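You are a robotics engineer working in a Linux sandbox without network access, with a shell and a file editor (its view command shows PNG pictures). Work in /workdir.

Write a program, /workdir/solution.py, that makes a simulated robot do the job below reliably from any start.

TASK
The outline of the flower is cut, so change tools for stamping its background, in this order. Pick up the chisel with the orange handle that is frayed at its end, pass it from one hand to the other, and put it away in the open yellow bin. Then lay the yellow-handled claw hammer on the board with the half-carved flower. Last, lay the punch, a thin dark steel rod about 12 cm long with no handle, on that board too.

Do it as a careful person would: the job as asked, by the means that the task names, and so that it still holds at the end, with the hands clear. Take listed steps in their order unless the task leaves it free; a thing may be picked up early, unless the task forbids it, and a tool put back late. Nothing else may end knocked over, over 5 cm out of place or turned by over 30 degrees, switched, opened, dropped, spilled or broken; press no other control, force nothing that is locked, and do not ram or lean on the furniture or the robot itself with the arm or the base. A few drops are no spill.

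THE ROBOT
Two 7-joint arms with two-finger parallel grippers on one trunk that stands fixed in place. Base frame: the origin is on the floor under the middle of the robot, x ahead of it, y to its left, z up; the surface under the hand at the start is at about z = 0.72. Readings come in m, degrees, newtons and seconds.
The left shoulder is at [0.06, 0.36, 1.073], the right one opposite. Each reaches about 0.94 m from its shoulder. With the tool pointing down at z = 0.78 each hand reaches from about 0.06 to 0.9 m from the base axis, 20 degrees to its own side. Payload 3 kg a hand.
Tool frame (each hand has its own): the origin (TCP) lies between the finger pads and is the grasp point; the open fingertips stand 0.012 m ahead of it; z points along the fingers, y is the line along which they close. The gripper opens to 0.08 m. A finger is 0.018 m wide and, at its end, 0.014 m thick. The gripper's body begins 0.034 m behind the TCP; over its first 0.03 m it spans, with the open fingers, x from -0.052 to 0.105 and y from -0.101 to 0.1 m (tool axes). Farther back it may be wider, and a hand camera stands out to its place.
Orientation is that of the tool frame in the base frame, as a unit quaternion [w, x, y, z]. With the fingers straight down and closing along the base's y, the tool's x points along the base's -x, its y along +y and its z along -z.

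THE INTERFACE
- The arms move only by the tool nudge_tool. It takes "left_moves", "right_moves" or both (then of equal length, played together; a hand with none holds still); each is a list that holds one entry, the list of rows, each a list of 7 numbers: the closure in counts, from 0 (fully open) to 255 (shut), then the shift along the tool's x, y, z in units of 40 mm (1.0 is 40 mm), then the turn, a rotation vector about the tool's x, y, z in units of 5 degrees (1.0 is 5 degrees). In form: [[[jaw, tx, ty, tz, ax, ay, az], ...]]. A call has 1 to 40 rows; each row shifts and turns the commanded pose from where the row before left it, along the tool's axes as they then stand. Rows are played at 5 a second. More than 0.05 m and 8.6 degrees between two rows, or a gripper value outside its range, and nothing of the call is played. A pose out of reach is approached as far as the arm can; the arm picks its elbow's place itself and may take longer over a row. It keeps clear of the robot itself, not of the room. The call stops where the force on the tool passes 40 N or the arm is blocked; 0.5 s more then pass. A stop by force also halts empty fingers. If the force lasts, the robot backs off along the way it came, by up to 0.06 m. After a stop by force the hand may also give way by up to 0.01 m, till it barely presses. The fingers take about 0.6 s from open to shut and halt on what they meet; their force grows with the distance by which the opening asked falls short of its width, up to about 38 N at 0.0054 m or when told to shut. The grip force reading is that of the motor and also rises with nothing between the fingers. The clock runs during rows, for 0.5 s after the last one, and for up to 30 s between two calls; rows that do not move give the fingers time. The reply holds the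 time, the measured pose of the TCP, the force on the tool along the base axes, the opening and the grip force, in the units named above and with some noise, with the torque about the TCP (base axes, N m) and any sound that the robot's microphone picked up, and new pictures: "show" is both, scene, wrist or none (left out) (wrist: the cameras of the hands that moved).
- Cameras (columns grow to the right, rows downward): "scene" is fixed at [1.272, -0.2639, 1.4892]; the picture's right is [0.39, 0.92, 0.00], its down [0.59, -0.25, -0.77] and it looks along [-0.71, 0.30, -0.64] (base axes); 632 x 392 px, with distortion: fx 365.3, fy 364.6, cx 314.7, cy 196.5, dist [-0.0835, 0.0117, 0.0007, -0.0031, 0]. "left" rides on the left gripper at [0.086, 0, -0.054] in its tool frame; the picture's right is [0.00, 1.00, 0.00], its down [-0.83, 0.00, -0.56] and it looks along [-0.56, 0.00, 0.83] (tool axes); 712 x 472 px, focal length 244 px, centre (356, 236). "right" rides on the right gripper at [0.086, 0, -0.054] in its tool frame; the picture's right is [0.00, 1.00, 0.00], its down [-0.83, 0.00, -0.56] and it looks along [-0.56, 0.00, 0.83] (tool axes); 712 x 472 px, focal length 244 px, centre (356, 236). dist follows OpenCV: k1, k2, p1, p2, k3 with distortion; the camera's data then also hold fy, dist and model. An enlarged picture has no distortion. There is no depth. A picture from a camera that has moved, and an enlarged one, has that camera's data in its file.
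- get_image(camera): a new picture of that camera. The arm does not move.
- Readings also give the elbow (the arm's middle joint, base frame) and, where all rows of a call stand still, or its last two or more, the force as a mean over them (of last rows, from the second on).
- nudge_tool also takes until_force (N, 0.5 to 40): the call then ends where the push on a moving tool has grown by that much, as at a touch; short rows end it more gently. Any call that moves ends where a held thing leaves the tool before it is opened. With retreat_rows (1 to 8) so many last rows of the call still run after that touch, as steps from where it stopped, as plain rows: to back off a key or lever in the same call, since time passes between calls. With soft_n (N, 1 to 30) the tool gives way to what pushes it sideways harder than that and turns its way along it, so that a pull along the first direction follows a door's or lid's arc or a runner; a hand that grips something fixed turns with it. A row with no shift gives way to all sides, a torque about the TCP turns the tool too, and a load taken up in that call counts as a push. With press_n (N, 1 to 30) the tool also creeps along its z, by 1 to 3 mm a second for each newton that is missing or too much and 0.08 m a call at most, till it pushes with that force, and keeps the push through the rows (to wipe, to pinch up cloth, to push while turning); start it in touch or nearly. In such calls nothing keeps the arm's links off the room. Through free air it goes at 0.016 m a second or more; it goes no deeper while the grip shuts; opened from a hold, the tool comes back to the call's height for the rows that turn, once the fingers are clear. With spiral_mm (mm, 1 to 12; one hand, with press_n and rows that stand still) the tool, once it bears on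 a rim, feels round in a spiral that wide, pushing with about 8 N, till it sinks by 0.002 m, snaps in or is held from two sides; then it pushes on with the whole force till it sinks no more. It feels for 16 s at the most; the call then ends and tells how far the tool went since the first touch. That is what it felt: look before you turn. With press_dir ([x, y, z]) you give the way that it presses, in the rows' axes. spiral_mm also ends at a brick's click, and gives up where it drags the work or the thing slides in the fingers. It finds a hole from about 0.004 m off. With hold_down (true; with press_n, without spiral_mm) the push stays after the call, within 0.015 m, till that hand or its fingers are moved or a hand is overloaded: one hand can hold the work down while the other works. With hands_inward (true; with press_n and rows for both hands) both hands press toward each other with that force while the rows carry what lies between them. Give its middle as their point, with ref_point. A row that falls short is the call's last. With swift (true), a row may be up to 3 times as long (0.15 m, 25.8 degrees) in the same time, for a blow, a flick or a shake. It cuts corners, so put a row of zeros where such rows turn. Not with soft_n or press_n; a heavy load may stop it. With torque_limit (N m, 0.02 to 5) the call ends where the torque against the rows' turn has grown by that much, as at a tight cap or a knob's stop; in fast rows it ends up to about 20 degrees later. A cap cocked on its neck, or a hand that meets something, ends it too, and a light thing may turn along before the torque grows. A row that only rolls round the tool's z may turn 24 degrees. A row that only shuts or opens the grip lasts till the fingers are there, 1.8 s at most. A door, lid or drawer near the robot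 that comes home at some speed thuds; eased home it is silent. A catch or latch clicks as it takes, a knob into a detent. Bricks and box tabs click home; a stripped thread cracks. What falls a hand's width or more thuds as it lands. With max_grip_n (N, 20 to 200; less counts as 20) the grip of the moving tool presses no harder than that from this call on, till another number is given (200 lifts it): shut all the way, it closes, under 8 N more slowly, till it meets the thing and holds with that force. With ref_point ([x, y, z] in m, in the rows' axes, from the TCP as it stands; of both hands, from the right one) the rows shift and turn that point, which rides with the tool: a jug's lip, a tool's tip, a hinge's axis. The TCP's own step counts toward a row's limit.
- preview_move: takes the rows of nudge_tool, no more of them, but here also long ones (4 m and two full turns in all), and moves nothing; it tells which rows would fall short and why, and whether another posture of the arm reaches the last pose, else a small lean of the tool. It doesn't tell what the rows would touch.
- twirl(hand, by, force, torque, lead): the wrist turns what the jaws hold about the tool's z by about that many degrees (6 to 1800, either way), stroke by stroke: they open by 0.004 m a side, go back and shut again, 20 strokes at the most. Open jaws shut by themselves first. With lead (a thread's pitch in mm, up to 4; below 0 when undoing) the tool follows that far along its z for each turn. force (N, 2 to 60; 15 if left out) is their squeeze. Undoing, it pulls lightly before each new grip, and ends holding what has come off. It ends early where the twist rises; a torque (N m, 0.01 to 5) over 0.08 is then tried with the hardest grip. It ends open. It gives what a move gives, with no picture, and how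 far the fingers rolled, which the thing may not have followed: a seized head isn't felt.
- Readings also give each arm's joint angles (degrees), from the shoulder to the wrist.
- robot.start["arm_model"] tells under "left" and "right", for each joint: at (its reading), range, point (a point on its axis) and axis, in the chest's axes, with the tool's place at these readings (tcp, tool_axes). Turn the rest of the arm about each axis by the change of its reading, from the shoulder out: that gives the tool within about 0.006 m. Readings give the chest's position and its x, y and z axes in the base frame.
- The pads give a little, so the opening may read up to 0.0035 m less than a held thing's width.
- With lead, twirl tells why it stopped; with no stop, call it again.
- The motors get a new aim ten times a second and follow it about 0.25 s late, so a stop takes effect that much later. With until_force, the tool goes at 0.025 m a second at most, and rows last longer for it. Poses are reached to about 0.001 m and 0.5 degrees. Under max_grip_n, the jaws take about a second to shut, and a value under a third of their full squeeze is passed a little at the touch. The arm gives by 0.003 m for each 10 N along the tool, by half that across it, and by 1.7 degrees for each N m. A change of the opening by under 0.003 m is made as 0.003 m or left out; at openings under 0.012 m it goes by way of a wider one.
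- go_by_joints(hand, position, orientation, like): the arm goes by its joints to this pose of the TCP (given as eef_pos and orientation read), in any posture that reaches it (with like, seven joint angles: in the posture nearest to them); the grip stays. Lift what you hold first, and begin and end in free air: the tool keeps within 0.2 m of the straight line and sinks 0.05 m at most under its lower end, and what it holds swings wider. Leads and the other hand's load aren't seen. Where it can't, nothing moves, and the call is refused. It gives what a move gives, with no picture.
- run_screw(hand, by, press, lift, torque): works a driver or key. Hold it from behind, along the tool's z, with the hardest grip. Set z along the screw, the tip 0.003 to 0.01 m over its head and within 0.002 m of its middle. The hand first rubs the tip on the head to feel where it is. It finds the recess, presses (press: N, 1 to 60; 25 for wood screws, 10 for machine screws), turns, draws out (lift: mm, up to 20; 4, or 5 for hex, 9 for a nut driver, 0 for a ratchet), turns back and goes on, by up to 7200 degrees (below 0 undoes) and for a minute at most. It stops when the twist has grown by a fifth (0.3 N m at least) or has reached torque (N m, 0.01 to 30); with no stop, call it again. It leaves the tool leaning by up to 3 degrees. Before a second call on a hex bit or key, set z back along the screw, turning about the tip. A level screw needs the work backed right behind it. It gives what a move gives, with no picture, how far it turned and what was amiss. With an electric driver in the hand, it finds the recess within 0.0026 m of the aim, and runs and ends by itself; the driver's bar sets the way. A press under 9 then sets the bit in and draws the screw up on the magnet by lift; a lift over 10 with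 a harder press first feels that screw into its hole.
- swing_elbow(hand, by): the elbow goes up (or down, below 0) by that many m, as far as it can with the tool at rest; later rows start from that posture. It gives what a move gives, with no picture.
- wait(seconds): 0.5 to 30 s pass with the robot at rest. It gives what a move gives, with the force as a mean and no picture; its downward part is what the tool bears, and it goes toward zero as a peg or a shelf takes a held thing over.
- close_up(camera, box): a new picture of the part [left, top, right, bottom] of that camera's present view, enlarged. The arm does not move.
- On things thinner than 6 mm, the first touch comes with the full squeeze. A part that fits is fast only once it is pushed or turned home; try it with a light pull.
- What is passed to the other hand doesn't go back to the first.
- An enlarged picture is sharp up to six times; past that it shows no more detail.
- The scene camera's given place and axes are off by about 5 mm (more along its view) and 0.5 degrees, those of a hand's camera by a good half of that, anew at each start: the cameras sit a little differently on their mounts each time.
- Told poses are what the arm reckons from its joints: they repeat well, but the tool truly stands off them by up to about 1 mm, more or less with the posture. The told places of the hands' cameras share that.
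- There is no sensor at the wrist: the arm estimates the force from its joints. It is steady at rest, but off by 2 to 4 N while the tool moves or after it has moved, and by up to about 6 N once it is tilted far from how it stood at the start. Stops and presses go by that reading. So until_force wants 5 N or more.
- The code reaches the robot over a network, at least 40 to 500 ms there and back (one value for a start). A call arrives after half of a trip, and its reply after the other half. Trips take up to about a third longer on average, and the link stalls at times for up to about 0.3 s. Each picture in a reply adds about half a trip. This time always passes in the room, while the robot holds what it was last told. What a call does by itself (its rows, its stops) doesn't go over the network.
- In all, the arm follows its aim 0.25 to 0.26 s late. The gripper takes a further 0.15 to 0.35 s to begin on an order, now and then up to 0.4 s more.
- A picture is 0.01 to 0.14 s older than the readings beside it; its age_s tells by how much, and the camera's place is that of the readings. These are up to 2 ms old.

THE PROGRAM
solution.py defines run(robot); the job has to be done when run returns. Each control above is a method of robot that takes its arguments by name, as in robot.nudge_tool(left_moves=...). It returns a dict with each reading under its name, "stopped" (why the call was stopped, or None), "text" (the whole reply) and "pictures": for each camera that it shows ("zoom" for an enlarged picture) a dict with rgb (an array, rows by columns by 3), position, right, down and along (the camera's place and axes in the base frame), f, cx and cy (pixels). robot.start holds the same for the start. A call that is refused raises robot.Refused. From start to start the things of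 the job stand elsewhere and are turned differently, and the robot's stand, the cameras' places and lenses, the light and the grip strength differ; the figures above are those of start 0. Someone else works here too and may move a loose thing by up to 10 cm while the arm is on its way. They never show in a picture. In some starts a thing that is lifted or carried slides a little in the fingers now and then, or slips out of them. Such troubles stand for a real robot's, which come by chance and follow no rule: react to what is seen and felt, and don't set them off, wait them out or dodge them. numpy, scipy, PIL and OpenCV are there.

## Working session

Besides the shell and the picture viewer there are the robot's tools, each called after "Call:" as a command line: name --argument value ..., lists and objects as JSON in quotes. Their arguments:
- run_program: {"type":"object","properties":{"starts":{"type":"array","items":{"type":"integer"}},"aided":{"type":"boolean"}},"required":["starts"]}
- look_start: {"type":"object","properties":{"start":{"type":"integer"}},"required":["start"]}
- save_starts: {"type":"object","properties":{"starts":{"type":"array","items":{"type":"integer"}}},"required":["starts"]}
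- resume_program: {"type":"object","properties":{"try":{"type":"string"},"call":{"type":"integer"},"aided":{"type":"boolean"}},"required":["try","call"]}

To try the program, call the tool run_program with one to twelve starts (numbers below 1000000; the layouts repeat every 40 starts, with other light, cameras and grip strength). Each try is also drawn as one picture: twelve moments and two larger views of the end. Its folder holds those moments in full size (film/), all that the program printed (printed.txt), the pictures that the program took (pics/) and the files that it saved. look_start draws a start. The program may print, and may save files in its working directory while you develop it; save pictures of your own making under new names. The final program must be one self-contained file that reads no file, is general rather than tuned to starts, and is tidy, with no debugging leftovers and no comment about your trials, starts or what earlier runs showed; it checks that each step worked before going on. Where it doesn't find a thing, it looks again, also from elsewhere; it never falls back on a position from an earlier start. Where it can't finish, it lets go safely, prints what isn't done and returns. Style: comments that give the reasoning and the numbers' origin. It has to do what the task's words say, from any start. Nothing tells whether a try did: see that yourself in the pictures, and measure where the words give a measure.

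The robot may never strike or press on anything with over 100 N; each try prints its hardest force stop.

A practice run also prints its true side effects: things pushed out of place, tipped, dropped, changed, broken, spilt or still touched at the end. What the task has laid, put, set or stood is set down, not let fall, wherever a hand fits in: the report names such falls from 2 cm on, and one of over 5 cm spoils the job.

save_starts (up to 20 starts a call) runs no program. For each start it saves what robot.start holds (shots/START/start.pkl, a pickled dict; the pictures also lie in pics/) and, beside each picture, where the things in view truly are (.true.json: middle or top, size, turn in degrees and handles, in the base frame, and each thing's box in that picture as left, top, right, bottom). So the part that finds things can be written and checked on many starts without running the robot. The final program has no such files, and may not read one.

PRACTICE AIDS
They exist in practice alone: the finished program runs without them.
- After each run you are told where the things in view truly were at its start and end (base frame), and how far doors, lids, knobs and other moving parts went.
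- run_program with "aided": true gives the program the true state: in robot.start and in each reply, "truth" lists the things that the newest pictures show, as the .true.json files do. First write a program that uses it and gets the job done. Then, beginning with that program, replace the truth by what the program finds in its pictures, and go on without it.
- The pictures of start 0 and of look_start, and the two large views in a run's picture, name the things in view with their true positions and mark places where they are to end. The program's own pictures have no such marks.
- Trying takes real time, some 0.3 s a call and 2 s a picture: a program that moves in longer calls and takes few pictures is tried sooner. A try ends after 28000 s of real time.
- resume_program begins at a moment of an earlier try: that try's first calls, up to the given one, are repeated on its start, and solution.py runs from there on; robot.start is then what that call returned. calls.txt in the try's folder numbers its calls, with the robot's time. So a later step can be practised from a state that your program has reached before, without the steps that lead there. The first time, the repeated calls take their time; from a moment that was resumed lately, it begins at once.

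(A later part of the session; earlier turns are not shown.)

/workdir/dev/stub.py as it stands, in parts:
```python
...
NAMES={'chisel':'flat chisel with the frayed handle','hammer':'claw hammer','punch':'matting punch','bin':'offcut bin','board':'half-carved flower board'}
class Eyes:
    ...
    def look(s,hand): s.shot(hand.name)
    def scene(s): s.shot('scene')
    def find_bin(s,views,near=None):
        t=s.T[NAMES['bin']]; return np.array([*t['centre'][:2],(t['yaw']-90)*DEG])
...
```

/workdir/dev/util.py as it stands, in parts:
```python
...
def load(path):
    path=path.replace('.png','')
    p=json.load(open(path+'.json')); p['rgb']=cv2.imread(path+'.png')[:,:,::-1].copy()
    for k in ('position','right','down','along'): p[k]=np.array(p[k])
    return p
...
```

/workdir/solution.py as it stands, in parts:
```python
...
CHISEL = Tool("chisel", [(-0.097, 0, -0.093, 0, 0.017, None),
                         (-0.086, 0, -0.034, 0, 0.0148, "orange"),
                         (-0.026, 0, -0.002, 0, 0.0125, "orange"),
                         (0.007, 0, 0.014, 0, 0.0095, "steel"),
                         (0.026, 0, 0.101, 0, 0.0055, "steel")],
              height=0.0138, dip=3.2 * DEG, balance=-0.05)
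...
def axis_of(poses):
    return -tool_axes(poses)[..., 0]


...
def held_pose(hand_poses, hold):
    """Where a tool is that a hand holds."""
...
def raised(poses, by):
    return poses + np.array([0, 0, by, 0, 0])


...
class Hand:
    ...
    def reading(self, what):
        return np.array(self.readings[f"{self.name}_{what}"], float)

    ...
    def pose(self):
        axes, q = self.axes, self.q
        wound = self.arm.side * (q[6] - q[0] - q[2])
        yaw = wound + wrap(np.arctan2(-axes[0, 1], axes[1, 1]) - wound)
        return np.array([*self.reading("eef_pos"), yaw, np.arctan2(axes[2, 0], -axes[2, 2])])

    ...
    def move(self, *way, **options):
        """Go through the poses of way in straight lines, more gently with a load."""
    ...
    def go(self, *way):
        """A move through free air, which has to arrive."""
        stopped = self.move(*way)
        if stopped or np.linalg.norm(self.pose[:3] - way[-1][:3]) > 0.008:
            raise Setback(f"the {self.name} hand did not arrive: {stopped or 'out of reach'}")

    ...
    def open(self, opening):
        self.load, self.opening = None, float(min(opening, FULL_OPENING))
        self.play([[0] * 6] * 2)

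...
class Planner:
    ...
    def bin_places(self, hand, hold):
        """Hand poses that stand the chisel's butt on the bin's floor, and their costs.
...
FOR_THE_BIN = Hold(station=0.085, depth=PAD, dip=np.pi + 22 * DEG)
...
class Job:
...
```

```bash
cd /workdir && cat src/50_plan.py src/60_job.py
```

```text
# ---------------------------------------------------------------------------
# Choosing grips, places and routes
# ---------------------------------------------------------------------------

# How a tool may be taken: at which stations (the first is the best), with which
# pitches, how far askew (shutting turns the tool into line), and whether the
# camera may be on the side that the tool's axis points to.
Style = namedtuple("Style", "stations pitches skews either_way")
BY_HANDLE = Style([-0.05, -0.06], [0, 10, 20], [0, 10, 20, 30], False)
BY_BLADE = Style([0.075], [-10, 20], [0, 10, 20, 30], True)
BY_NECK = Style([-0.08, -0.088, -0.068], [0, -8, 8, 16, 24], [0, 8, 16], True)
BY_SHANK = Style([0, -0.022, 0.022, -0.042, 0.042], [0, -10, 10, 20, 30, 37],
                 [0, 15, 30, 42, 54], True)

Grip = namedtuple("Grip", "hand pose hold opening cost")


def shortfall(gap, wanted):
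    """A cost that is zero at the wanted gap and one at no gap."""
    return np.maximum(1 - gap / wanted, 0) ** 2


class Planner:
    """Knows where the bin and the board are, and keeps the arms clear."""

    def __init__(self, hands):
        self.hands = hands
        self.bin = self.board = None

    def other(self, hand):
        return next(h for h in self.hands if h is not hand)

    def clearance(self, hand, q, poses, load=None, alone=False):
        """Least gap of arm, fingers and load to the bin, the bench and the other arm."""
        centres, radii = hand.arm.body(q), hand.arm.spheres[:, 3]
        gap = (centres[..., 2] - radii).min(1) - TABLE
        if not alone:
            arm = self.other(hand).arm
            others = arm.body(self.other(hand).q[None])[0, arm.outline]
            apart = np.linalg.norm(centres[:, hand.arm.outline, None] - others, axis=-1)
            apart -= radii[hand.arm.outline, None] + arm.spheres[arm.outline, 3]
            gap = np.minimum(gap, apart.min((1, 2)) - 0.02)
        if self.bin is not None:
            parts = [(centres, radii), (finger_points(poses, 0.05), 0.012)]
            if load:
                tool, hold = load
                parts.append((points_on(held_pose(poses, hold), tool.spheres), tool.spheres[:, 2]))
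            for points, radius in parts:
                gap = np.minimum(gap, (gap_to_bin(points, self.bin) - radius).min(1))
        return gap

    def rate(self, hand, poses, load=None, alone=True):
        """Cost of poses for a hand: infinite out of reach or in collision."""
        q, reached = hand.arm.postures(poses)
        gap = self.clearance(hand, q, poses, load, alone)
        to_end = np.minimum(q - hand.arm.limits[:, 0], hand.arm.limits[:, 1] - q).min(1)
        # The arm is straight at 27 degrees of the elbow's joint.
        cost = (4 * shortfall(gap, 0.03) + 2 * shortfall(to_end, 20 * DEG)
                + 2 * shortfall(q[:, 3] - 27 * DEG, 25 * DEG))
        return np.where(reached & (gap > 0.004), cost, np.inf)

    def route(self, hand, goals, costs, ends=None, alone=False):
        """The way to the best goal that the arm can follow from its present posture.

        The hand goes up, across and down, no higher than it must, and from the
        goal on to its end pose, if there is one. Returns the goal's index and
        the way to it.
        """
        start = hand.pose
        load = (hand.load, hand.hold) if hand.load else None
        ends = goals if ends is None else ends
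        order = np.argsort(costs)[:np.isfinite(costs).sum()]
        heights = CARRY + np.array([0, 0.05, 0.09, 0.14, 0.2, 0.28])
        for first in range(0, min(len(order), 48), 8):
            index, height = grid(order[first:first + 8], heights).T
            index = index.astype(int)
            up, over = np.tile(start, (len(index), 1)), goals[index].copy()
            up[:, 2], over[:, 2] = np.maximum(up[:, 2], height), np.maximum(over[:, 2], height)
            corners = [np.tile(start, (len(index), 1)), up, over, goals[index], ends[index]]
            q, followed, gaps = np.tile(hand.q, (len(index), 1)), True, []
            for a, b, count in zip(corners, corners[1:], (4, 24, 4, 4)):
                for poses in np.linspace(a, b, count + 1)[1:]:
                    q, reached = hand.arm.solve(poses, q, 12)
                    followed = followed & reached
                    gaps.append(self.clearance(hand, q, poses, load, alone))
            gaps = np.array(gaps)
            now = self.clearance(hand, hand.q[None], start[None], load, alone)[0]
            clear = followed & (gaps.min(0) > min(0.003, now - 0.002)) & (gaps[-1] > 0.003)
            cost = (costs[index] + 2 * (height - CARRY) + 4 * shortfall(gaps[4:28].min(0), 0.03)
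                    + 2 * shortfall(gaps[28:].min(0), 0.02))
            if clear.any():
                best = np.where(clear, cost, np.inf).argmin()
                way = [start, up[best], over[best], goals[index[best]]]
                return index[best], [b for a, b in zip(way, way[1:-1])
                                     if np.abs(b - a).max() > 1e-6 and
                                     np.abs(b - way[-1]).max() > 1e-6] + way[-1:]
        raise Setback(f"no clear way for the {hand.name} hand")

    def grips(self, hand, tool, pose, style, clutter=None):
        """All the ways for a hand to take a tool that lies at pose, the best first."""
        skews = np.unique(np.outer([-1, 1], style.skews)) * DEG
        station, pitch, skew, turns = grid(style.stations, np.array(style.pitches) * DEG, skews,
                                           np.arange(-2, 2, 1 if style.either_way else 2)).T
        yaw = (pose[3] + skew) % (2 * np.pi) + turns * np.pi
        yaw = np.where(yaw > 2 * np.pi, yaw - 4 * np.pi, yaw)
        spot = pose[:3] + station[:, None] * axis_of(pose)
        support = pose[2] - tool.height
        # The pads' middle goes on the axis, unless a fingertip's lower corner
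        # would then come within 0.002 m of what the tool lies on.
        z = np.maximum(spot[:, 2] + PAD * np.cos(pitch),
                       support + 0.002 + TIP * np.cos(pitch) + 0.008 * np.abs(np.sin(pitch)))
        depth = (z - spot[:, 2]) / np.cos(pitch)
        poses = np.column_stack([spot[:, :2] + (depth * np.sin(pitch))[:, None] * heading(yaw),
                                 z, yaw, pitch])
        dip = np.where(turns % 2, np.pi - pose[4], pose[4]) - pitch
        # 0.012 m of play on either side covers the camera's error several times.
        width = np.array([tool.width_at(s) for s in station])
        opening = (width + 0.024) / np.cos(skew) + 0.018 * np.abs(np.tan(skew))
        opening = np.minimum(opening, FULL_OPENING)
        cost = (self.rate(hand, poses) + 15 * np.abs(station - style.stations[0])
                + (skew / (30 * DEG)) ** 2 + 0.7 * (pitch / (25 * DEG)) ** 2
                + 0.1 * np.abs(yaw - hand.pose[3]))
        if clutter:
            cost += clutter(finger_points(poses, opening))
        return [Grip(hand, poses[i], Hold(station[i], depth[i], dip[i]), opening[i], cost[i])
                for i in np.argsort(cost)[:np.isfinite(cost).sum()]]

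    def board_places(self, hand, tool, hold, beside=None):
        """Hand poses that lay a tool on the board, and their costs.

        beside is the pose of the hammer, if it lies there already.
        """
        if tool is HAMMER:
            spots = grid([-0.015, 0, 0.015], [-0.02, -0.01, 0, 0.01, 0.02],
                         np.add.outer([0, 180], [-8, -4, 0, 4, 8]).ravel() * DEG)
        else:
            spots = grid(np.linspace(-0.12, 0.12, 9), np.linspace(-0.064, 0.064, 17),
                         np.arange(0, 360, 10) * DEG)
        lying = tool.lying(np.column_stack([to_world(spots[:, :2], self.board),
                                            self.board[2] + spots[:, 2]]), BOARD_TOP)
        poses = holding_pose(lying, hold)
        margin = board_margin(tool, lying, self.board)
        cost = np.where(margin > 0.008, 4 * shortfall(margin, 0.03), np.inf)
        if tool is HAMMER:
            # With its handle over to the far side it leaves room for the punch.
            butt = to_local(points_on(lying, np.array([[0.1, 0]]))[:, 0], self.board)
            cost -= 15 * butt[:, 1] * np.sign(across(self.board[2])[0])
        elif beside is not None:
            keep = np.isfinite(cost)
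            poses, lying, cost = poses[keep], lying[keep], cost[keep]
            parts = np.concatenate([points_on(lying, tool.spheres), finger_points(poses, 0.024),
                                    low_corners(poses)], 1)
            apart = np.linalg.norm(parts[:, :, None] - points_on(beside, HAMMER.spheres), axis=-1)
            gap = (apart - HAMMER.spheres[:, 2]).min((1, 2)) - 0.008
            cost += np.where(gap > 0.003, 4 * shortfall(gap, 0.025), np.inf)
        poses, source = windings(poses[np.isfinite(cost)])
        cost = cost[np.isfinite(cost)][source]
        return poses, cost + self.rate(hand, poses, (tool, hold))

    def bin_places(self, hand, hold):
        """Hand poses that stand the chisel's butt on the bin's floor, and their costs.

        The hand is wider than the bin, so its body stays 0.004 m over the rim and
        the chisel slopes down from the fingers. It is only 0.014 m shorter than
        the inside, so it goes in a little across, butt to the closed end.
        """
        poses, costs = [], []
        for askew in np.array([-21, -16, -10, 10, 16, 21]) * DEG:
            for end in (0, np.pi):
                slope = np.linspace(10, 50, 81) * DEG
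                butt = to_world([np.cos(end) * (0.021 - BIN_LENGTH / 2 + 0.006 * bool(end)),
                                 -np.cos(end) * 0.118 * np.sin(askew)], self.bin)
                stood = np.column_stack(np.broadcast_arrays(
                    *butt, BIN_FLOOR + 0.0185 * np.cos(slope), self.bin[2] + end + askew, -slope))
                stood[:, :3] += 0.097 * axis_of(stood)
                options = holding_pose(stood, hold)
                pitch = options[:, 4]
                palm = options[:, 2] + PALM * np.cos(pitch) - 0.018 * np.abs(np.sin(pitch))
                fits = np.flatnonzero(palm > BIN_RIM + 0.004)
                if len(fits):
                    poses.append(options[fits[0]])
                    costs.append(3 * bool(end) + abs(abs(askew) - 16 * DEG) / (10 * DEG))
        poses, source = windings(np.array(poses).reshape(-1, 5))
        # Rated from above the rim: the fingers themselves do belong inside.
        return poses, np.array(costs)[source] + self.rate(hand, raised(poses, 0.09))

    def meeting(self, giver, taker):
        """Poses of the giving hand for passing the chisel, and their costs."""
        side = taker.arm.side
        x, y, z, yaw = grid([0.5, 0.56, 0.62, 0.68], [-0.2, -0.14, -0.08, 0, 0.08, 0.14],
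                            CARRY + np.array([0.01, 0.06, 0.12]), [side * np.pi / 2]).T
        # With the blade pointing up by 7 degrees the hands lean apart.
        chisel = np.column_stack([x, y, z, yaw, np.full_like(x, -7 * DEG)])
        giving, taking = holding_pose(chisel, giver.hold), taking_pose(chisel, taker)
        cost = (self.rate(giver, giving) + self.rate(taker, taking) + 5 * (z - CARRY)
                + self.rate(taker, backed_off(taking))
                + 2 * np.linalg.norm(giving[:, :2] - giver.pose[:2], axis=1))
        return giving, cost

    def viewpoints(self, hand, target, distance):
        """Poses whose camera looks down on a point from about that distance."""
        yaw, pitch, lean, far = grid(np.arange(-180, 181, 30) * DEG, np.array([0, 15, 30]) * DEG,
                                     np.array([0, 15, 30]) * DEG, [1, 1.25]).T
        # The camera looks 34 degrees off the tool's z; the fingers come in at 50.
        lean = np.minimum(lean, 36 * DEG - pitch)
        sight = np.column_stack([heading(yaw) * np.sin(lean)[:, None], -np.cos(lean)])
        camera = target - distance * far[:, None] * sight
        poses = np.column_stack([camera, yaw, pitch])
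        poses[:, :3] -= tool_axes(poses) @ [0.086, 0, -0.054]
        cost = (self.rate(hand, poses) + 0.5 * np.abs(yaw - hand.pose[3]) + 2 * (far - 1)
                + np.linalg.norm(poses[:, :3] - hand.pose[:3], axis=1)
                + (lean / (35 * DEG)) ** 2 + ((lean + pitch - 25 * DEG) / (35 * DEG)) ** 2)
        if self.bin is not None and gap_to_bin(target, self.bin) > 0:
            line = np.linspace(target + [0, 0, 0.03], camera, 12, axis=1)
            cost += 3 * shortfall(np.maximum(gap_to_bin(line[:, 2:], self.bin).min(1), 0), 0.06)
        return poses, np.where(poses[:, 2] >= CARRY + 0.02, cost, np.inf)


# Held by the blade's end and sloping 22 degrees down from an upright hand, the
# chisel has its butt on the bin's floor just as the hand's body nears the rim.
FOR_THE_BIN = Hold(station=0.085, depth=PAD, dip=np.pi + 22 * DEG)


def taking_pose(chisel, taker):
    poses = holding_pose(chisel, FOR_THE_BIN)
    poses[..., 3] = wrap(poses[..., 3])
    return poses


def backed_off(poses, by=0.05):
    poses = np.array(poses)
    poses[..., :3] -= by * tool_axes(poses)[..., 2]
    return poses


# ---------------------------------------------------------------------------
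# The job
# ---------------------------------------------------------------------------

class Job:
    def __init__(self, robot):
        self.robot = robot
        readings = dict(robot.start)
        self.left, self.right = (Hand(robot, readings, name) for name in ("left", "right"))
        self.hands = [self.left, self.right]
        self.plan = Planner(self.hands)
        self.eyes = Eyes(robot, self.hands, self.plan)
        self.hints = {}     # where each tool was last seen or lost
        self.laid = {}      # poses of the tools that lie on the board
        self.taker = None   # the hand that the chisel was passed to

    # -- getting about --

    def travel(self, hand, goals, costs, ends=None, alone=False):
        index, way = self.plan.route(hand, goals, costs, ends, alone)
        hand.go(*way)
        return index

    def park(self, hand):
        """Out to the hand's own side, where it is in nobody's way."""
        side = hand.arm.side
        if side * hand.pose[1] < 0.42 or hand.pose[2] < 1.0:
            poses = grid([0.45], [0.5 * side], [1.05], np.array([-135, -90, -45, 0]) * DEG * side, [0])
            self.travel(hand, poses, self.plan.rate(hand, poses) + abs(poses[:, 3] - hand.pose[3]),
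                        alone=True)

    def make_room(self, hand, target):
        """Park the other hand if it is near where this one is to work."""
        other = self.plan.other(hand)
        if other.arm.side * (other.pose[1] - target[1]) < 0.5:
            self.park(other)

    def view(self, hand, xy, distance, z=TABLE):
        """Bring a hand's camera over a point and take a picture."""
        self.make_room(hand, xy)
        self.travel(hand, *self.plan.viewpoints(hand, np.array([*xy, z]), distance))
        return self.eyes.look(hand)

    def nearest_hand(self, xy):
        busy = [hand for hand in self.hands if hand.load]
        return busy[0] if busy else min(
            self.hands, key=lambda hand: np.linalg.norm(hand.arm.shoulder[:2] - xy))

    # -- finding things --

    def survey(self):
        views = []
        for hand in self.hands:
            hand.go(np.array([0.52, 0.27 * hand.arm.side, 1.16, 0, 15 * DEG]))
            views.append(self.eyes.look(hand))
        self.plan.bin = self.eyes.find_bin(views)
        self.plan.board = self.eyes.find_board(views)
        for tool in (CHISEL, HAMMER, PUNCH):
            pose = self.eyes.find(tool, views)
            if pose is not None:
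                self.hints[tool] = pose[:2]

    def locate(self, tool):
        hint = self.hints[tool]
        view = self.view(self.nearest_hand(hint), hint, 0.25 if tool is PUNCH else 0.32)
        pose = self.eyes.find(tool, [view])
        if pose is None:
            raise Setback("not found")
        self.hints[tool] = pose[:2]
        return pose

    # -- picking up and setting down --

    def choose_grips(self, hands, tool, pose, style, usable):
        grips = sorted((grip for hand in hands for grip in self.plan.grips(hand, tool, pose, style)),
                       key=lambda grip: grip.cost)
        extra = {}
        for grip in grips:
            key = (grip.hand, grip.hold)
            if key not in extra and len(extra) < 12:
                extra[key] = usable(grip)
        grips = [g._replace(cost=g.cost + extra[g.hand, g.hold]) for g in grips
                 if np.isfinite(extra.get((g.hand, g.hold), np.inf))]
        if not grips:
            raise Setback(f"no hand can take the {tool.name}")
        hand = min(grips, key=lambda grip: grip.cost).hand
        return hand, [grip for grip in grips if grip.hand is hand]

    def pick(self, tool, hands, style, usable):
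        """Take a tool up; usable(grip) is the cost of going on from that grip."""
        pose = self.locate(tool)
        for _ in range(4):
            hand, grips = self.choose_grips(hands, tool, pose, style, usable)
            self.make_room(hand, pose)
            poses = np.array([grip.pose for grip in grips])
            grip = grips[self.travel(hand, raised(poses, HOVER),
                                     np.array([grip.cost for grip in grips]), poses)]
            print(tool.name, hand.name, np.round(grip.pose, 3), np.round(grip.hold, 3), grip.cost)
            hand.open(grip.opening)
            planned, pose = pose, self.eyes.find(tool, [self.eyes.look(hand)], near=pose)
            if pose is None:
                raise Setback(f"the {tool.name} is no longer there")
            self.hints[tool] = pose[:2]
            if np.linalg.norm(pose[:2] - planned[:2]) < 0.008 and abs(wrap(pose[3] - planned[3])) < 0.1:
                break
        else:
            raise Setback(f"the {tool.name} does not lie still")
        goal = grip.pose.copy()
        goal[:2] = to_world(to_local(goal, place_of(planned)), place_of(pose))
        goal[3] += wrap(pose[3] - planned[3])
        hand.go(raised(goal, 0.04))
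        touched = hand.feel(goal)
        if touched and hand.pose[2] > goal[2] + 0.004:
            hand.go(raised(goal, HOVER))
            raise Setback(f"the fingers came down on something by the {tool.name}")
        if touched:
            hand.go(raised(hand.pose, 0.0015))
        width = hand.shut()
        if width < 0.0008:
            hand.open(grip.opening)
            hand.go(raised(goal, HOVER))
            raise Setback(f"the fingers missed the {tool.name}")
        hand.load, hand.hold = tool, grip.hold
        self.eyes.look(hand)
        hand.go(raised(goal, CARRY - goal[2]))
        self.eyes.look(hand)
        return hand

    def holder(self, tool):
        return next((hand for hand in self.hands if hand.load is tool), None)

    def set_down(self, hand, goal):
        """Lower the load till it bears, let go and rise."""
        hand.go(raised(goal, 0.02))
        if not hand.feel(raised(goal, -0.01)):
            raise Setback("nothing bears the tool")
        hand.open(hand.width + 0.014)
        hand.go(raised(hand.pose, HOVER))

    # -- the three steps --

    def hand_over(self, giver):
        taker = self.plan.other(giver)
        self.travel(giver, *self.plan.meeting(giver, taker))
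        self.eyes.look(giver)
        chisel = held_pose(giver.pose, giver.hold)
        goal = taking_pose(chisel, taker)
        side = backed_off(goal, 0.07)
        side[:2] -= 0.04 * heading(goal[3])
        self.travel(taker, side[None], np.zeros(1), alone=True)
        taker.open(0.045)
        self.eyes.look(taker)
        taker.go(backed_off(goal, 0.03))
        self.eyes.look(taker)
        giver.check_load()
        if taker.feel(goal) or taker.shut() < 0.0008:
            taker.open(0.045)
            taker.go(side)
            raise Setback("the blade was missed")
        taker.load, taker.hold = CHISEL, FOR_THE_BIN
        self.taker = taker
        giver.open(0.055)
        giver.go(backed_off(giver.pose, 0.06))
        self.park(giver)

    def stow_chisel(self):
        if not self.holder(CHISEL):
            if self.taker:
                self.pick(CHISEL, [self.taker], BY_BLADE,
                          lambda grip: self.plan.bin_places(grip.hand, grip.hold)[1].min())
            else:
                self.pick(CHISEL, self.hands, BY_HANDLE, lambda grip: self.plan.bin_places(
                    self.plan.other(grip.hand), FOR_THE_BIN)[1].min())
        if not self.taker:
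            self.hand_over(self.holder(CHISEL))
        hand = self.taker
        self.eyes.look(hand)
        poses, costs = self.plan.bin_places(hand, hand.hold)
        above = raised(poses, 0.15)
        above[:, :2] -= 0.0 * heading(above[:, 3])
        goal = poses[self.travel(hand, above, costs)]
        view = self.eyes.look(hand)
        self.eyes.scene()
        self.plan.bin = self.eyes.find_bin([view], near=self.plan.bin)
        poses, costs = self.plan.bin_places(hand, hand.hold)
        goal = poses[(costs + 10 * np.abs(poses[:, 3] - goal[3])).argmin()]
        shift = -0.015 * axis_of(held_pose(goal, hand.hold))
        shift = np.array([-shift[0], -shift[1], 0, 0, 0])
        hand.go(raised(goal, 0.14) + shift)
        if hand.feel(raised(goal, 0.06) + shift, raised(goal, 0.03), goal) and hand.pose[2] > goal[2] + 0.008:
            hand.go(raised(hand.pose, 0.15))
            raise Setback("the chisel met something on its way into the bin")
        hand.open(hand.width + 0.012)
        hand.go(raised(hand.pose, 0.1))
        view = self.view(hand, self.plan.bin[:2], 0.33)
        self.eyes.find(CHISEL, [view])

    def lay(self, tool):
        beside = self.laid.get(HAMMER) if tool is PUNCH else None
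        hand = self.holder(tool) or self.pick(
            tool, self.hands, BY_NECK if tool is HAMMER else BY_SHANK,
            lambda grip: self.plan.board_places(grip.hand, tool, grip.hold, beside)[1].min(initial=np.inf))
        self.make_room(hand, self.plan.board)
        for _ in range(3):
            board = self.plan.board
            poses, costs = self.plan.board_places(hand, tool, hand.hold, beside)
            goal = poses[self.travel(hand, raised(poses, 0.06), costs, poses)]
            self.plan.board = self.eyes.find_board([self.eyes.look(hand)], near=board)
            if np.linalg.norm(self.plan.board[:2] - board[:2]) < 0.008:
                break
        self.set_down(hand, goal)
        view = self.view(hand, self.plan.board[:2], 0.32)
        self.laid[tool] = self.eyes.find(tool, [view])
        self.hints[tool] = self.laid[tool][:2]
        margin = board_margin(tool, self.laid[tool], self.plan.board)
        print("margin", margin)
        if margin < 0:
            raise Setback("not on the board")

    def persist(self, step, *args):
        for _ in range(6):
            try:
                return step(*args)
            except Setback as setback:
                print("again:", setback)
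                for hand in self.hands:
                    if not hand.load:
                        hand.open(0.05)
                    if hand.lost_at is not None:
                        hand.lost_at = None


def run(robot):
    job = Job(robot)
    job.survey()
    job.persist(job.stow_chisel)
    job.persist(job.lay, HAMMER)
    job.persist(job.lay, PUNCH)
    for hand in job.hands:
        job.park(hand)
```

```bash
cd /workdir && cat dev/stub.py dev/build.sh dev/util.py dev/montage.py
```

```text
import pickle
NAMES={'chisel':'flat chisel with the frayed handle','hammer':'claw hammer','punch':'matting punch','bin':'offcut bin','board':'half-carved flower board'}
class Eyes:
    def __init__(s,robot,hands,plan):
        s.robot,s.hands,s.plan=robot,hands,plan; s.T={}; s.log=[]; s.note(robot.start)
    def note(s,r):
        for t in r.get('truth') or []:
            old=s.T.get(t['name'])
            if old and np.linalg.norm(np.array(old['centre'])-t['centre'])>0.004 and not any(h.load and NAMES[h.load.name]==t['name'] for h in s.hands) and 'pink' not in t['name']:
                print('   MOVED',t['name'],old['centre'],old.get('yaw'),'->',t['centre'],t.get('yaw'),t.get('tilt'))
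            s.T[t['name']]=t
    def shot(s,cam):
        r=s.robot.get_image(camera=cam); s.note(r); p=dict(r['pictures'][cam])
        for h in s.hands:
            if h.load:
                t=s.T[NAMES[h.load.name]]; e=held_pose(h.pose,h.hold)
                print('   inhand',h.name,h.load.name,'off',np.round(h.axes.T@(np.array(t['centre'])-e[:3]),4),'tilt',t['tilt'],'exp',round(abs(wrap(e[4],np.pi))/DEG),'w',h.width,'t',h.readings['time_s'])
        p['rgb']=cv2.imencode('.png',p['rgb'])[1]
        s.log.append(dict(cam=cam,pic=p,truth=dict(s.T),seen=[t['name'] for t in r['truth']],hands=[dict(q=h.q,pose=h.pose,width=h.width,load=h.load and h.load.name,hold=h.hold and tuple(h.hold)) for h in s.hands],why=__import__('sys')._getframe(2).f_code.co_name))
        pickle.dump(dict(log=s.log,start={k:v for k,v in s.robot.start.items() if k!='pictures'}),open('log.pkl','wb'))
    def look(s,hand): s.shot(hand.name)
    def scene(s): s.shot('scene')
    def find_bin(s,views,near=None):
        t=s.T[NAMES['bin']]; return np.array([*t['centre'][:2],(t['yaw']-90)*DEG])
    def find_board(s,views,near=None):
        t=s.T[NAMES['board']]; return np.array([*t['centre'][:2],t['yaw']*DEG])
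    def find(s,tool,views,near=None):
        t=s.T[NAMES[tool.name]]; y=(t['yaw']-90*(tool is HAMMER))*DEG; c=np.array(t['centre'])
        if tool is HAMMER: c[:2]-=.004*across(y)
        return np.array([*c,y,tool.dip])
#!/bin/bash
cd /workdir
case "$1" in
 stub) cat src/00* src/10* src/20* dev/stub.py src/40* src/50* src/60* > solution.py;;
 log) cat src/[0-6]*.py dev/logger.py > solution.py;;
 *) cat src/[0-6]*.py > solution.py;;
esac
python3 -m py_compile solution.py && wc -l solution.py
import json,cv2,numpy as np,pickle
def load(path):
    path=path.replace('.png','')
    p=json.load(open(path+'.json')); p['rgb']=cv2.imread(path+'.png')[:,:,::-1].copy()
    for k in ('position','right','down','along'): p[k]=np.array(p[k])
    return p
def truth(s):
    T={}
    for c in ['scene','left','right']:
        for t in json.load(open(f'/workdir/shots/{s%40}/pics/000_{c}.true.json'))['things']: T[t['name']]=t
    return dict(chisel=T['flat chisel with the frayed handle'],bin=T['offcut bin'],hammer=T['claw hammer'],board=T['half-carved flower board'],punch=T['matting punch'])
def proj(p,P):
    d=np.asarray(P)-p['position']; z=d@p['along']
    return np.stack([p['cx']+p['f']*(d@p['right'])/z,p['cy']+p['f']*(d@p['down'])/z],-1)
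def ortho(p,c,yaw,z,hl,hw,res=0.00025,grid=True):
    a=np.radians(yaw); u=np.array([np.cos(a),np.sin(a),0]); v=np.array([np.sin(a),-np.cos(a),0])
    U,V=np.meshgrid(np.arange(-hl,hl,res),np.arange(-hw,hw,res))
    P=np.array([c[0],c[1],z])+U[...,None]*u+V[...,None]*v
    m=proj(p,P).astype(np.float32)-0.5
    im=cv2.remap(p['rgb'],m[...,0],m[...,1],cv2.INTER_LINEAR)[:,:,::-1].copy()
    im=(255*(im/255.)**0.7).astype(np.uint8)
    if grid:
        for k in range(-30,31):
            x=int((k*0.01+hl)/res); y=int((k*0.01+hw)/res)
            cv2.line(im,(x,0),(x,12 if k%5 else 25),(255,255,255),1); cv2.line(im,(0,y),(12 if k%5 else 25,y),(255,255,255),1)
            if k%2==0: cv2.putText(im,str(k),(x-5,38),0,0.4,(255,255,255),1); cv2.putText(im,str(k),(28,y+4),0,0.4,(255,255,255),1)
        cv2.drawMarker(im,(int(hl/res),int(hw/res)),(0,255,0),0,10)
    return im
import sys,cv2,numpy as np
def montage(ims,cols,labels=None):
    h=max(i.shape[0] for i in ims); w=max(i.shape[1] for i in ims)
    rows=(len(ims)+cols-1)//cols
    M=np.zeros((rows*h,cols*w,3),np.uint8)
    for k,i in enumerate(ims):
        if i.ndim==2: i=np.dstack([i]*3)
        i=i.copy()
        if labels: cv2.putText(i,str(labels[k]),(5,20),0,0.7,(0,255,255),2)
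        M[k//cols*h:k//cols*h+i.shape[0],k%cols*w:k%cols*w+i.shape[1]]=i
    return M
if __name__=='__main__':
    out=sys.argv[1]; cols=int(sys.argv[2]); fs=sys.argv[3:]
    cv2.imwrite(out,montage([cv2.imread(f) for f in fs],cols,[f[-30:] for f in fs]))
```

```bash
cd /workdir && ls runs/006_start1 runs/006_start1/film runs/006_start1/pics | head -80; cat runs/006_start1/printed.txt | head -60; sed -n 20,45p runs/006_start1/calls.txt | cut -c1-260
```

```text
runs/006_start1:
calls.txt
film
film.png
log.pkl
pics
printed.txt
solution.py

runs/006_start1/film:
00_0s.png
01_12s.png
02_31s.png
03_45s.png
04_61s.png
05_75s.png
06_98s.png
07_109s.png
08_128s.png
09_146s.png
10_178s.png
11_189s.png

runs/006_start1/pics:
000_left.json
000_left.png
000_right.json
000_right.png
000_scene.json
000_scene.png
002_left.json
002_left.png
004_right.json
004_right.png
007_right.json
007_right.png
011_right.json
011_right.png
016_right.json
016_right.png
018_right.json
018_right.png
020_right.json
020_right.png
024_left.json
024_left.png
026_left.json
026_left.png
034_left.json
034_left.png
037_left.json
037_left.png
038_scene.json
038_scene.png
045_left.json
045_left.png
049_right.json
049_right.png
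053_right.json
053_right.png
058_right.json
058_right.png
060_right.json
060_right.png
064_right.json
064_right.png
072_right.json
072_right.png
075_left.json
075_left.png
079_left.json
079_left.png
083_left.json
083_left.png
090_left.json
090_left.png
093_left.json
093_left.png
098_left.json
098_left.png
chisel right [ 0.736 -0.424  0.74   1.745  0.   ] [-0.05   0.003  0.056] 0.174506705299129
   inhand right chisel off [-0.      0.0003 -0.0003] tilt 8 exp 3 w 0.029 t 17.3
   inhand right chisel off [ 0.0002  0.0009 -0.0009] tilt 8 exp 3 w 0.029 t 19.0
   inhand right chisel off [0.0004 0.0006 0.0001] tilt 10 exp 7 w 0.029 t 22.0
   inhand right chisel off [ 0.0001  0.0014 -0.    ] tilt 10 exp 7 w 0.029 t 27.1
   inhand right chisel off [-0.0001  0.0014 -0.0004] tilt 10 exp 7 w 0.029 t 28.9
   inhand left chisel off [ 0.     -0.0002  0.0001] tilt 11 exp 7 w 0.0112 t 38.6
   inhand left chisel off [ 0.0027 -0.      0.0049] tilt 29 exp 24 w 0.0114 t 45.0
   inhand left chisel off [ 0.0027 -0.      0.0049] tilt 29 exp 24 w 0.0114 t 45.0
   MOVED flat chisel with the frayed handle [0.531, 0.208, 0.924] -122.0 -> [0.528, 0.2, 0.736] -123.0 5
hammer right [ 0.77  -0.03   0.737  3.351  0.   ] [-8.000e-02  3.000e-03  3.142e+00] 0.6073451024684416
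   inhand right hammer off [-0.001  -0.0073  0.0004] tilt 1 exp 0 w 0.0275 t 76.2
   inhand right hammer off [-0.001  -0.0082  0.0004] tilt 1 exp 0 w 0.0275 t 78.1
   inhand right hammer off [-0.0065 -0.0067 -0.0284] tilt 27 exp 0 w 0.0277 t 89.5
   MOVED claw hammer [0.516, -0.27, 0.842] 174.0 -> [0.518, -0.261, 0.752] 174.0 1
margin 0.017219283237987403
   MOVED wood chip [0.57, 0.345, 0.721] -161.0 -> [0.96, 0.585, 0.721] 102.0 0
punch left [ 0.902  0.236  0.736 -3.403  0.524] [-0.042  0.013  2.618] 2.1103309433265807
   inhand left punch off [ 0.0004  0.0003 -0.0003] tilt 0 exp 0 w 0.0097 t 115.0
again: the punch slipped out of the left hand
punch left [ 0.901  0.236  0.736 -3.403  0.524] [-0.042  0.013  2.618] 2.0580813980157755
   inhand left punch off [0.     0.0005 0.0003] tilt 0 exp 0 w 0.0097 t 132.2
   inhand left punch off [-0.0002 -0.0001  0.0001] tilt 0 exp 0 w 0.0097 t 133.9
again: the punch slipped out of the left hand
   MOVED matting punch [0.948, 0.223, 0.793] -15.0 -> [0.703, 0.124, 0.725] 126.0 90
   MOVED wood chip [0.96, 0.585, 0.721] 102.0 -> [0.57, 0.345, 0.721] -161.0 0
   MOVED wood chip [0.57, 0.345, 0.721] -161.0 -> [0.96, 0.585, 0.721] 102.0 0
punch left [ 0.704  0.123  0.735 -0.942  0.175] [0.    0.01  2.967] 0.7789184160350371
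   inhand left punch off [ 0.0003 -0.0002 -0.0002] tilt 90 exp 0 w 0.0097 t 166.5
   inhand left punch off [ 0.0004  0.     -0.0008] tilt 90 exp 0 w 0.0097 t 168.2
   inhand left punch off [ 0.0006 -0.0007 -0.0002] tilt 90 exp 0 w 0.0097 t 174.6
   MOVED matting punch [0.46, -0.256, 0.804] 84.0 -> [0.46, -0.257, 0.743] 84.0 90
margin 0.022014370990289234
20 27.3 s get_image
21 28.9 s nudge_tool
22 29.1 s get_image
23 31.3 s nudge_tool
24 33.0 s nudge_tool
25 34.4 s nudge_tool
26 35.7 s nudge_tool
27 38.6 s nudge_tool
28 38.8 s get_image
29 45.0 s nudge_tool
30 45.1 s get_image
31 45.4 s get_image
32 46.6 s nudge_tool
33 53.5 s nudge_tool
34 54.8 s nudge_tool
35 56.2 s nudge_tool
36 58.1 s nudge_tool
37 58.2 s get_image
38 61.3 s nudge_tool
39 65.7 s nudge_tool
40 65.8 s get_image
41 69.0 s nudge_tool
42 70.6 s nudge_tool
43 70.7 s get_image
44 72.1 s nudge_tool
45 74.6 s nudge_tool
```

View /workdir/start0/pics/000_scene.png

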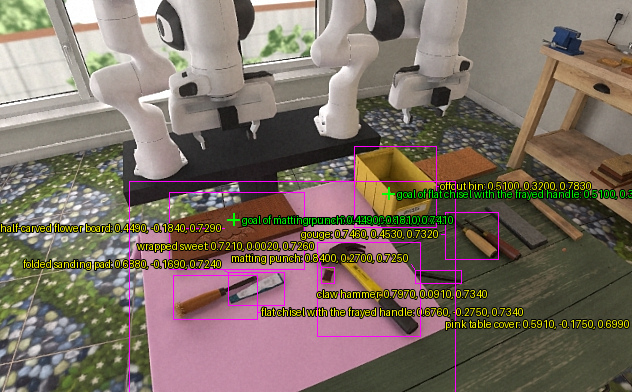

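```bash
cd /workdir && cat > dev/exp.sh <<'EOF'
#!/bin/bash
# exp.sh file : stub build with run() replaced by the experiment
cd /workdir
cat src/00* src/10* src/20* dev/stub.py src/40* src/50* src/60* $1 > solution.py
python3 -m py_compile solution.py && wc -l solution.py
EOF
chmod +x dev/exp.sh
python3 - <<'EOF'
import pickle,numpy as np
d=pickle.load(open('/workdir/runs/006_start1/log.pkl','rb'))
print(d['start'].keys())
for k,e in enumerate(d['log']):
    t=e['truth']['flat chisel with the frayed handle']
    print(k,e['cam'],e['why'],np.round(e['hands'][0]['pose'],3),t['centre'],t['yaw'],t['tilt'],t['size'])
    if k>13: break
print(e['truth']['offcut bin'])
pickle.dump(d['start'],open('/workdir/tmp/start1.pkl','wb'))
EOF
cat > tmp/e1.py <<'EOF'

def run(robot):
    import pickle
    st=pickle.load(open('/workdir/tmp/start1.pkl','rb'))
    for k in ('arm_model','chest axes','chest position'): robot.start[k]=st[k]
    job=Job(robot); hand=job.left
    hand.opening=0.0; hand.load=CHISEL; hand.hold=FOR_THE_BIN
    job.eyes.look(hand); job.eyes.scene()
    job.plan.bin=job.eyes.find_bin([])
    poses,costs=job.plan.bin_places(hand,hand.hold)
    goal=poses[(costs+10*np.abs(poses[:,3]-hand.pose[3])).argmin()]
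    print('goal',goal,'bin',job.plan.bin)
    shift = -0.015 * axis_of(held_pose(goal, hand.hold))
    shift = np.array([-shift[0], -shift[1], 0, 0, 0])
    for p in (raised(goal,0.06)+shift,raised(goal,0.03),raised(goal,0.012),goal):
        s=hand.move(p,until_force=7); job.eyes.look(hand)
        print(s,np.round(hand.pose,4),hand.reading('force'),job.eyes.T[NAMES['chisel']])
    job.eyes.scene()
    hand.open(hand.width+0.012)
    job.eyes.look(hand)
    hand.go(raised(hand.pose,0.1))
    job.eyes.look(hand)
EOF
dev/exp.sh tmp/e1.py
```

```text
dict_keys(['stopped', 'text', 'time_s', 'left_eef_pos', 'left_orientation', 'left_force', 'left_wrist_torque', 'left_grip_width', 'left_finger_force', 'left_joint angles', 'left_elbow', 'right_eef_pos', 'right_orientation', 'right_force', 'right_wrist_torque', 'right_grip_width', 'right_finger_force', 'right_joint angles', 'right_elbow', 'chest position', 'chest axes', 'truth', 'arm_model'])
0 left survey [ 5.200e-01  2.700e-01  1.159e+00 -1.000e-03  2.630e-01] [0.727, -0.375, 0.734] 100.0 8 [0.211, 0.038, 0.038]
1 right survey [ 5.21e-01  2.70e-01  1.16e+00 -1.00e-03  2.63e-01] [0.727, -0.375, 0.734] 100.0 8 [0.211, 0.038, 0.038]
2 right view [ 5.20e-01  2.70e-01  1.16e+00 -1.00e-03  2.63e-01] [0.727, -0.375, 0.734] 100.0 8 [0.211, 0.038, 0.038]
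3 right pick [ 5.20e-01  2.70e-01  1.16e+00 -1.00e-03  2.63e-01] [0.727, -0.375, 0.734] 100.0 8 [0.211, 0.038, 0.038]
4 right pick [ 5.20e-01  2.70e-01  1.16e+00 -1.00e-03  2.63e-01] [0.727, -0.375, 0.734] 101.0 8 [0.211, 0.038, 0.038]
5 right pick [ 5.20e-01  2.70e-01  1.16e+00 -1.00e-03  2.63e-01] [0.726, -0.375, 0.8] 101.0 8 [0.211, 0.038, 0.038]
6 right hand_over [ 5.20e-01  2.70e-01  1.16e+00 -1.00e-03  2.63e-01] [0.68, -0.2, 0.814] 90.0 10 [0.211, 0.038, 0.038]
7 left hand_over [ 0.681 -0.055  0.894 -1.573 -0.257] [0.679, -0.2, 0.814] 90.0 10 [0.211, 0.038, 0.038]
8 left hand_over [ 0.681 -0.107  0.857 -1.574 -0.262] [0.679, -0.2, 0.815] 90.0 10 [0.211, 0.038, 0.038]
9 left stow_chisel [ 0.68  -0.115  0.827 -1.575 -0.258] [0.68, -0.2, 0.813] 89.0 11 [0.211, 0.038, 0.038]
10 left stow_chisel [0.492 0.144 0.966 1.015 0.032] [0.531, 0.208, 0.924] -122.0 29 [0.211, 0.038, 0.038]
11 scene stow_chisel [0.492 0.144 0.966 1.015 0.032] [0.531, 0.208, 0.924] -122.0 29 [0.211, 0.038, 0.038]
12 left view [0.546 0.244 0.96  1.044 0.528] [0.528, 0.2, 0.736] -123.0 5 [0.211, 0.038, 0.038]
13 right view [0.45  0.499 1.051 0.002 0.006] [0.528, 0.2, 0.736] -123.0 5 [0.211, 0.038, 0.038]
14 right pick [0.449 0.499 1.051 0.002 0.006] [0.528, 0.2, 0.736] -123.0 5 [0.211, 0.038, 0.038]
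{'name': 'offcut bin', 'centre': [0.522, 0.201, 0.783], 'size': [0.15, 0.235, 0.125], 'yaw': -17.0, 'tilt': 0, 'foot_top_z': [0.72, 0.845], 'handles': [[0.489, 0.092, 0.785]]}
950 solution.py
```

Call:
resume_program --try "006_start1" --call 32 --aided true

```text
start 1: the program ran to its end; ended at 61 s after 15 calls; force stops 0; side effects: none; picture: runs/007_start1/film.png
truly, at the start (base frame, m): flat chisel with the frayed handle middle [0.727, -0.375, 0.734], turned 100.0 degrees; offcut bin middle [0.522, 0.202, 0.783], turned -16.0 degrees; claw hammer middle [0.847, -0.009, 0.734], turned 102.0 degrees; half-carved flower board middle [0.524, -0.264, 0.729], turned 84.0 degrees; matting punch middle [0.949, 0.223, 0.725], turned -15.0 degrees
truly, at the end (base frame, m): flat chisel with the frayed handle middle [0.527, 0.201, 0.736], turned -123.0 degrees; offcut bin middle [0.521, 0.201, 0.783], turned -17.0 degrees; claw hammer middle [0.847, -0.009, 0.734], turned 102.0 degrees; half-carved flower board middle [0.524, -0.264, 0.729], turned 84.0 degrees; matting punch middle [0.949, 0.223, 0.725], turned -15.0 degrees; pencil middle [0.605, 0.46, 0.724], turned 93.0 degrees; wrapped sweet middle [0.771, -0.098, 0.726], turned 140.0 degrees; gouge middle [0.796, 0.353, 0.732], turned -179.0 degrees; practice blank middle [0.495, 0.55, 0.729], turned 92.0 degrees
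   inhand left chisel off [ 0.002  -0.0001  0.0047] tilt 29 exp 23 w 0.0114 t 46.6
   inhand left chisel off [ 0.002  -0.0001  0.0047] tilt 29 exp 23 w 0.0114 t 46.6
goal [0.49145972 0.14431978 0.81653691 1.01229097 0.02617994] bin [ 0.522       0.202      -1.85004901]
   inhand left chisel off [ 0.0025 -0.0008  0.005 ] tilt 29 exp 24 w 0.0114 t 51.1
None [0.4842 0.1328 0.8769 1.0078 0.027 ] [1.  0.  0.1] {'name': 'flat chisel with the frayed handle', 'centre': [0.525, 0.196, 0.835], 'size': [0.211, 0.038, 0.038], 'yaw': -123.0, 'tilt': 29, 'foot_top_z': [0.767, 0.904]}
   inhand left chisel off [ 0.002  -0.0005  0.0051] tilt 29 exp 23 w 0.0114 t 53.6
None [0.4914 0.1448 0.8466 1.0132 0.0216] [ 0.5  0.1 -0.1] {'name': 'flat chisel with the frayed handle', 'centre': [0.532, 0.209, 0.805], 'size': [0.211, 0.038, 0.038], 'yaw': -122.0, 'tilt': 29, 'foot_top_z': [0.737, 0.873]}
   inhand left chisel off [0.0017 0.0002 0.0042] tilt 28 exp 23 w 0.0114 t 55.5
None [0.4918 0.1442 0.8288 1.0132 0.0223] [1.  1.  1.7] {'name': 'flat chisel with the frayed handle', 'centre': [0.532, 0.209, 0.788], 'size': [0.211, 0.038, 0.038], 'yaw': -122.0, 'tilt': 28, 'foot_top_z': [0.721, 0.855]}
   inhand left chisel off [-0.0014 -0.0005 -0.0025] tilt 24 exp 24 w 0.0112 t 57.1
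None [0.4908 0.144  0.8168 1.015  0.0305] [1.  0.5 1.7] {'name': 'flat chisel with the frayed handle', 'centre': [0.533, 0.211, 0.782], 'size': [0.211, 0.038, 0.038], 'yaw': -122.0, 'tilt': 24, 'foot_top_z': [0.721, 0.842]}
   inhand left chisel off [-0.0014 -0.0005 -0.0025] tilt 24 exp 24 w 0.0112 t 57.1
   MOVED flat chisel with the frayed handle [0.533, 0.211, 0.782] -122.0 -> [0.527, 0.201, 0.736] -123.0 5
```

```bash
cd /workdir && cat > tmp/e1.py <<'EOF'

def run(robot):
    import pickle
    st=pickle.load(open('/workdir/tmp/start1.pkl','rb'))
    for k in ('arm_model','chest axes','chest position'): robot.start[k]=st[k]
    print(robot.start['text'])
    job=Job(robot); hand=job.left
    hand.opening=0.0; hand.load=CHISEL; hand.hold=FOR_THE_BIN
    job.eyes.look(hand); job.eyes.scene()
    print(np.round(hand.pose,4),hand.reading('force'),job.eyes.T[NAMES['chisel']])
    hand.open(hand.width+0.012)
    job.eyes.look(hand)
    print(np.round(hand.pose,4),hand.reading('force'),job.eyes.T[NAMES['chisel']])
    hand.go(raised(hand.pose,0.1))
    job.eyes.look(hand)
EOF
dev/exp.sh tmp/e1.py
```

```text
943 solution.py
```

Call:
resume_program --try "006_start1" --call 33 --aided true

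```text
start 1: the program ran to its end; ended at 57 s after 6 calls; force stops 0; side effects: none; picture: runs/008_start1/film.png
truly, at the start (base frame, m): flat chisel with the frayed handle middle [0.727, -0.375, 0.734], turned 100.0 degrees; offcut bin middle [0.522, 0.202, 0.783], turned -16.0 degrees; claw hammer middle [0.847, -0.009, 0.734], turned 102.0 degrees; half-carved flower board middle [0.524, -0.264, 0.729], turned 84.0 degrees; matting punch middle [0.949, 0.223, 0.725], turned -15.0 degrees
truly, at the end (base frame, m): flat chisel with the frayed handle middle [0.519, 0.205, 0.736], turned -119.0 degrees; offcut bin middle [0.522, 0.202, 0.783], turned -16.0 degrees; claw hammer middle [0.847, -0.009, 0.734], turned 102.0 degrees; half-carved flower board middle [0.524, -0.264, 0.729], turned 84.0 degrees; matting punch middle [0.949, 0.223, 0.725], turned -15.0 degrees; pencil middle [0.605, 0.46, 0.724], turned 93.0 degrees; wrapped sweet middle [0.771, -0.098, 0.726], turned 140.0 degrees; gouge middle [0.796, 0.353, 0.732], turned -179.0 degrees; practice blank middle [0.495, 0.55, 0.729], turned 92.0 degrees
time_s: 53.5
left_eef_pos: [0.4923, 0.1452, 0.8166]
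left_orientation: [-0.01, -0.482, 0.876, -0.006]
left_force: [1.1, 0.1, 1.1]
left_wrist_torque: [0.2, -0.07, 0.06]
left_grip_width: 0.0112
left_finger_force: 38.2
left_joint angles: [38.1, 18.1, -10.4, 140.1, 11.8, 22.5, 75.0]
left_elbow: [0.207, 0.2641, 1.3481]
right_eef_pos: [0.4499, -0.5004, 1.0492]
right_orientation: [-0.004, 0.708, -0.706, -0.001]
right_force: [0.1, 1.0, -1.6]
right_wrist_torque: [-0.14, -0.28, -0.05]
right_grip_width: 0.055
right_finger_force: 0.1
right_joint angles: [-34.1, -22.4, 13.6, 144.9, 6.6, 57.0, -115.4]
right_elbow: [0.0318, -0.318, 1.396]
left joints allow a turn about the tool's z of: [330.0, -80.0]
chest position: [-0.0002, 0.0, 1.073]
chest axes: [[1.0, 0.0, 0.0], [0.0, 1.0, 0.0], [0.0, 0.0, 1.0]]
   inhand left chisel off [-0.0007  0.0005 -0.0021] tilt 24 exp 23 w 0.0112 t 53.5
   inhand left chisel off [-0.0007  0.0005 -0.0021] tilt 24 exp 23 w 0.0112 t 53.5
[0.4923 0.1452 0.8166 1.006  0.0233] [1.1 0.1 1.1] {'name': 'flat chisel with the frayed handle', 'centre': [0.534, 0.212, 0.782], 'size': [0.211, 0.038, 0.038], 'yaw': -122.0, 'tilt': 24, 'foot_top_z': [0.721, 0.843]}
   MOVED flat chisel with the frayed handle [0.534, 0.212, 0.782] -122.0 -> [0.523, 0.202, 0.736] -121.0 23
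[0.4923 0.145  0.8168 1.006  0.0233] [ 0.8 -0.2  1.2] {'name': 'flat chisel with the frayed handle', 'centre': [0.523, 0.202, 0.736], 'size': [0.211, 0.038, 0.038], 'yaw': -121.0, 'tilt': 23, 'foot_top_z': [0.703, 0.769]}
   MOVED flat chisel with the frayed handle [0.523, 0.202, 0.736] -121.0 -> [0.519, 0.205, 0.736] -119.0 5
```

```bash
cd /workdir && cat > solution.py <<'EOF'
def run(robot):
    robot.wait(seconds=1)
EOF
tail -3 runs/006_start1/calls.txt
```

```text
103 183.1 s nudge_tool
104 183.2 s get_image
105 188.6 s nudge_tool
```

Call:
resume_program --try "006_start1" --call 37 --aided true

```text
start 1: the program ran to its end; ended at 59 s after 1 calls; force stops 0; side effects: none; picture: runs/009_start1/film.png
truly, at the start (base frame, m): flat chisel with the frayed handle middle [0.727, -0.375, 0.734], turned 100.0 degrees; offcut bin middle [0.522, 0.202, 0.783], turned -16.0 degrees; claw hammer middle [0.847, -0.009, 0.734], turned 102.0 degrees; half-carved flower board middle [0.524, -0.264, 0.729], turned 84.0 degrees; matting punch middle [0.949, 0.223, 0.725], turned -15.0 degrees
truly, at the end (base frame, m): flat chisel with the frayed handle middle [0.513, 0.183, 0.767], turned -122.0 degrees; offcut bin middle [0.521, 0.201, 0.783], turned -17.0 degrees; claw hammer middle [0.847, -0.009, 0.734], turned 102.0 degrees; half-carved flower board middle [0.524, -0.264, 0.729], turned 84.0 degrees; matting punch middle [0.949, 0.223, 0.725], turned -15.0 degrees; pencil middle [0.605, 0.46, 0.724], turned 93.0 degrees; gouge middle [0.796, 0.353, 0.732], turned -179.0 degrees; practice blank middle [0.495, 0.55, 0.729], turned 92.0 degrees; narrow chisel middle [0.831, 0.401, 0.732], turned -174.0 degrees
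```

```bash
cd /workdir && cat > tmp/e1.py <<'EOF'

def run(robot):
    import pickle
    st=pickle.load(open('/workdir/tmp/start1.pkl','rb'))
    for k in ('arm_model','chest axes','chest position'): robot.start[k]=st[k]
    job=Job(robot); hand=job.left
    hand.opening=0.0; hand.load=CHISEL; hand.hold=FOR_THE_BIN
    job.eyes.look(hand); job.eyes.scene()
    job.plan.bin=job.eyes.find_bin([])
    poses,costs=job.plan.bin_places(hand,hand.hold)
    goal=poses[(costs+10*np.abs(poses[:,3]-hand.pose[3])).argmin()]
    shift = -0.015 * axis_of(held_pose(goal, hand.hold))
    shift = np.array([-shift[0], -shift[1], 0, 0, 0])
    for p in (raised(goal,0.06)+shift,raised(goal,0.03)):
        s=hand.move(p); job.eyes.look(hand)
        print(s,np.round(hand.pose,4),hand.reading('force'),job.eyes.T[NAMES['chisel']])
    hand.open(hand.width+0.012)
    job.eyes.look(hand)
    hand.go(raised(hand.pose,0.1))
    job.eyes.look(hand)
    robot.wait(seconds=2)
EOF
dev/exp.sh tmp/e1.py; python3 dev/montage.py tmp/m.png 2 runs/006_start1/pics/038_scene.png runs/006_start1/pics/037_left.png runs/006_start1/pics/045_left.png runs/006_start1/pics/002_left.png
```

```text
949 solution.py
```

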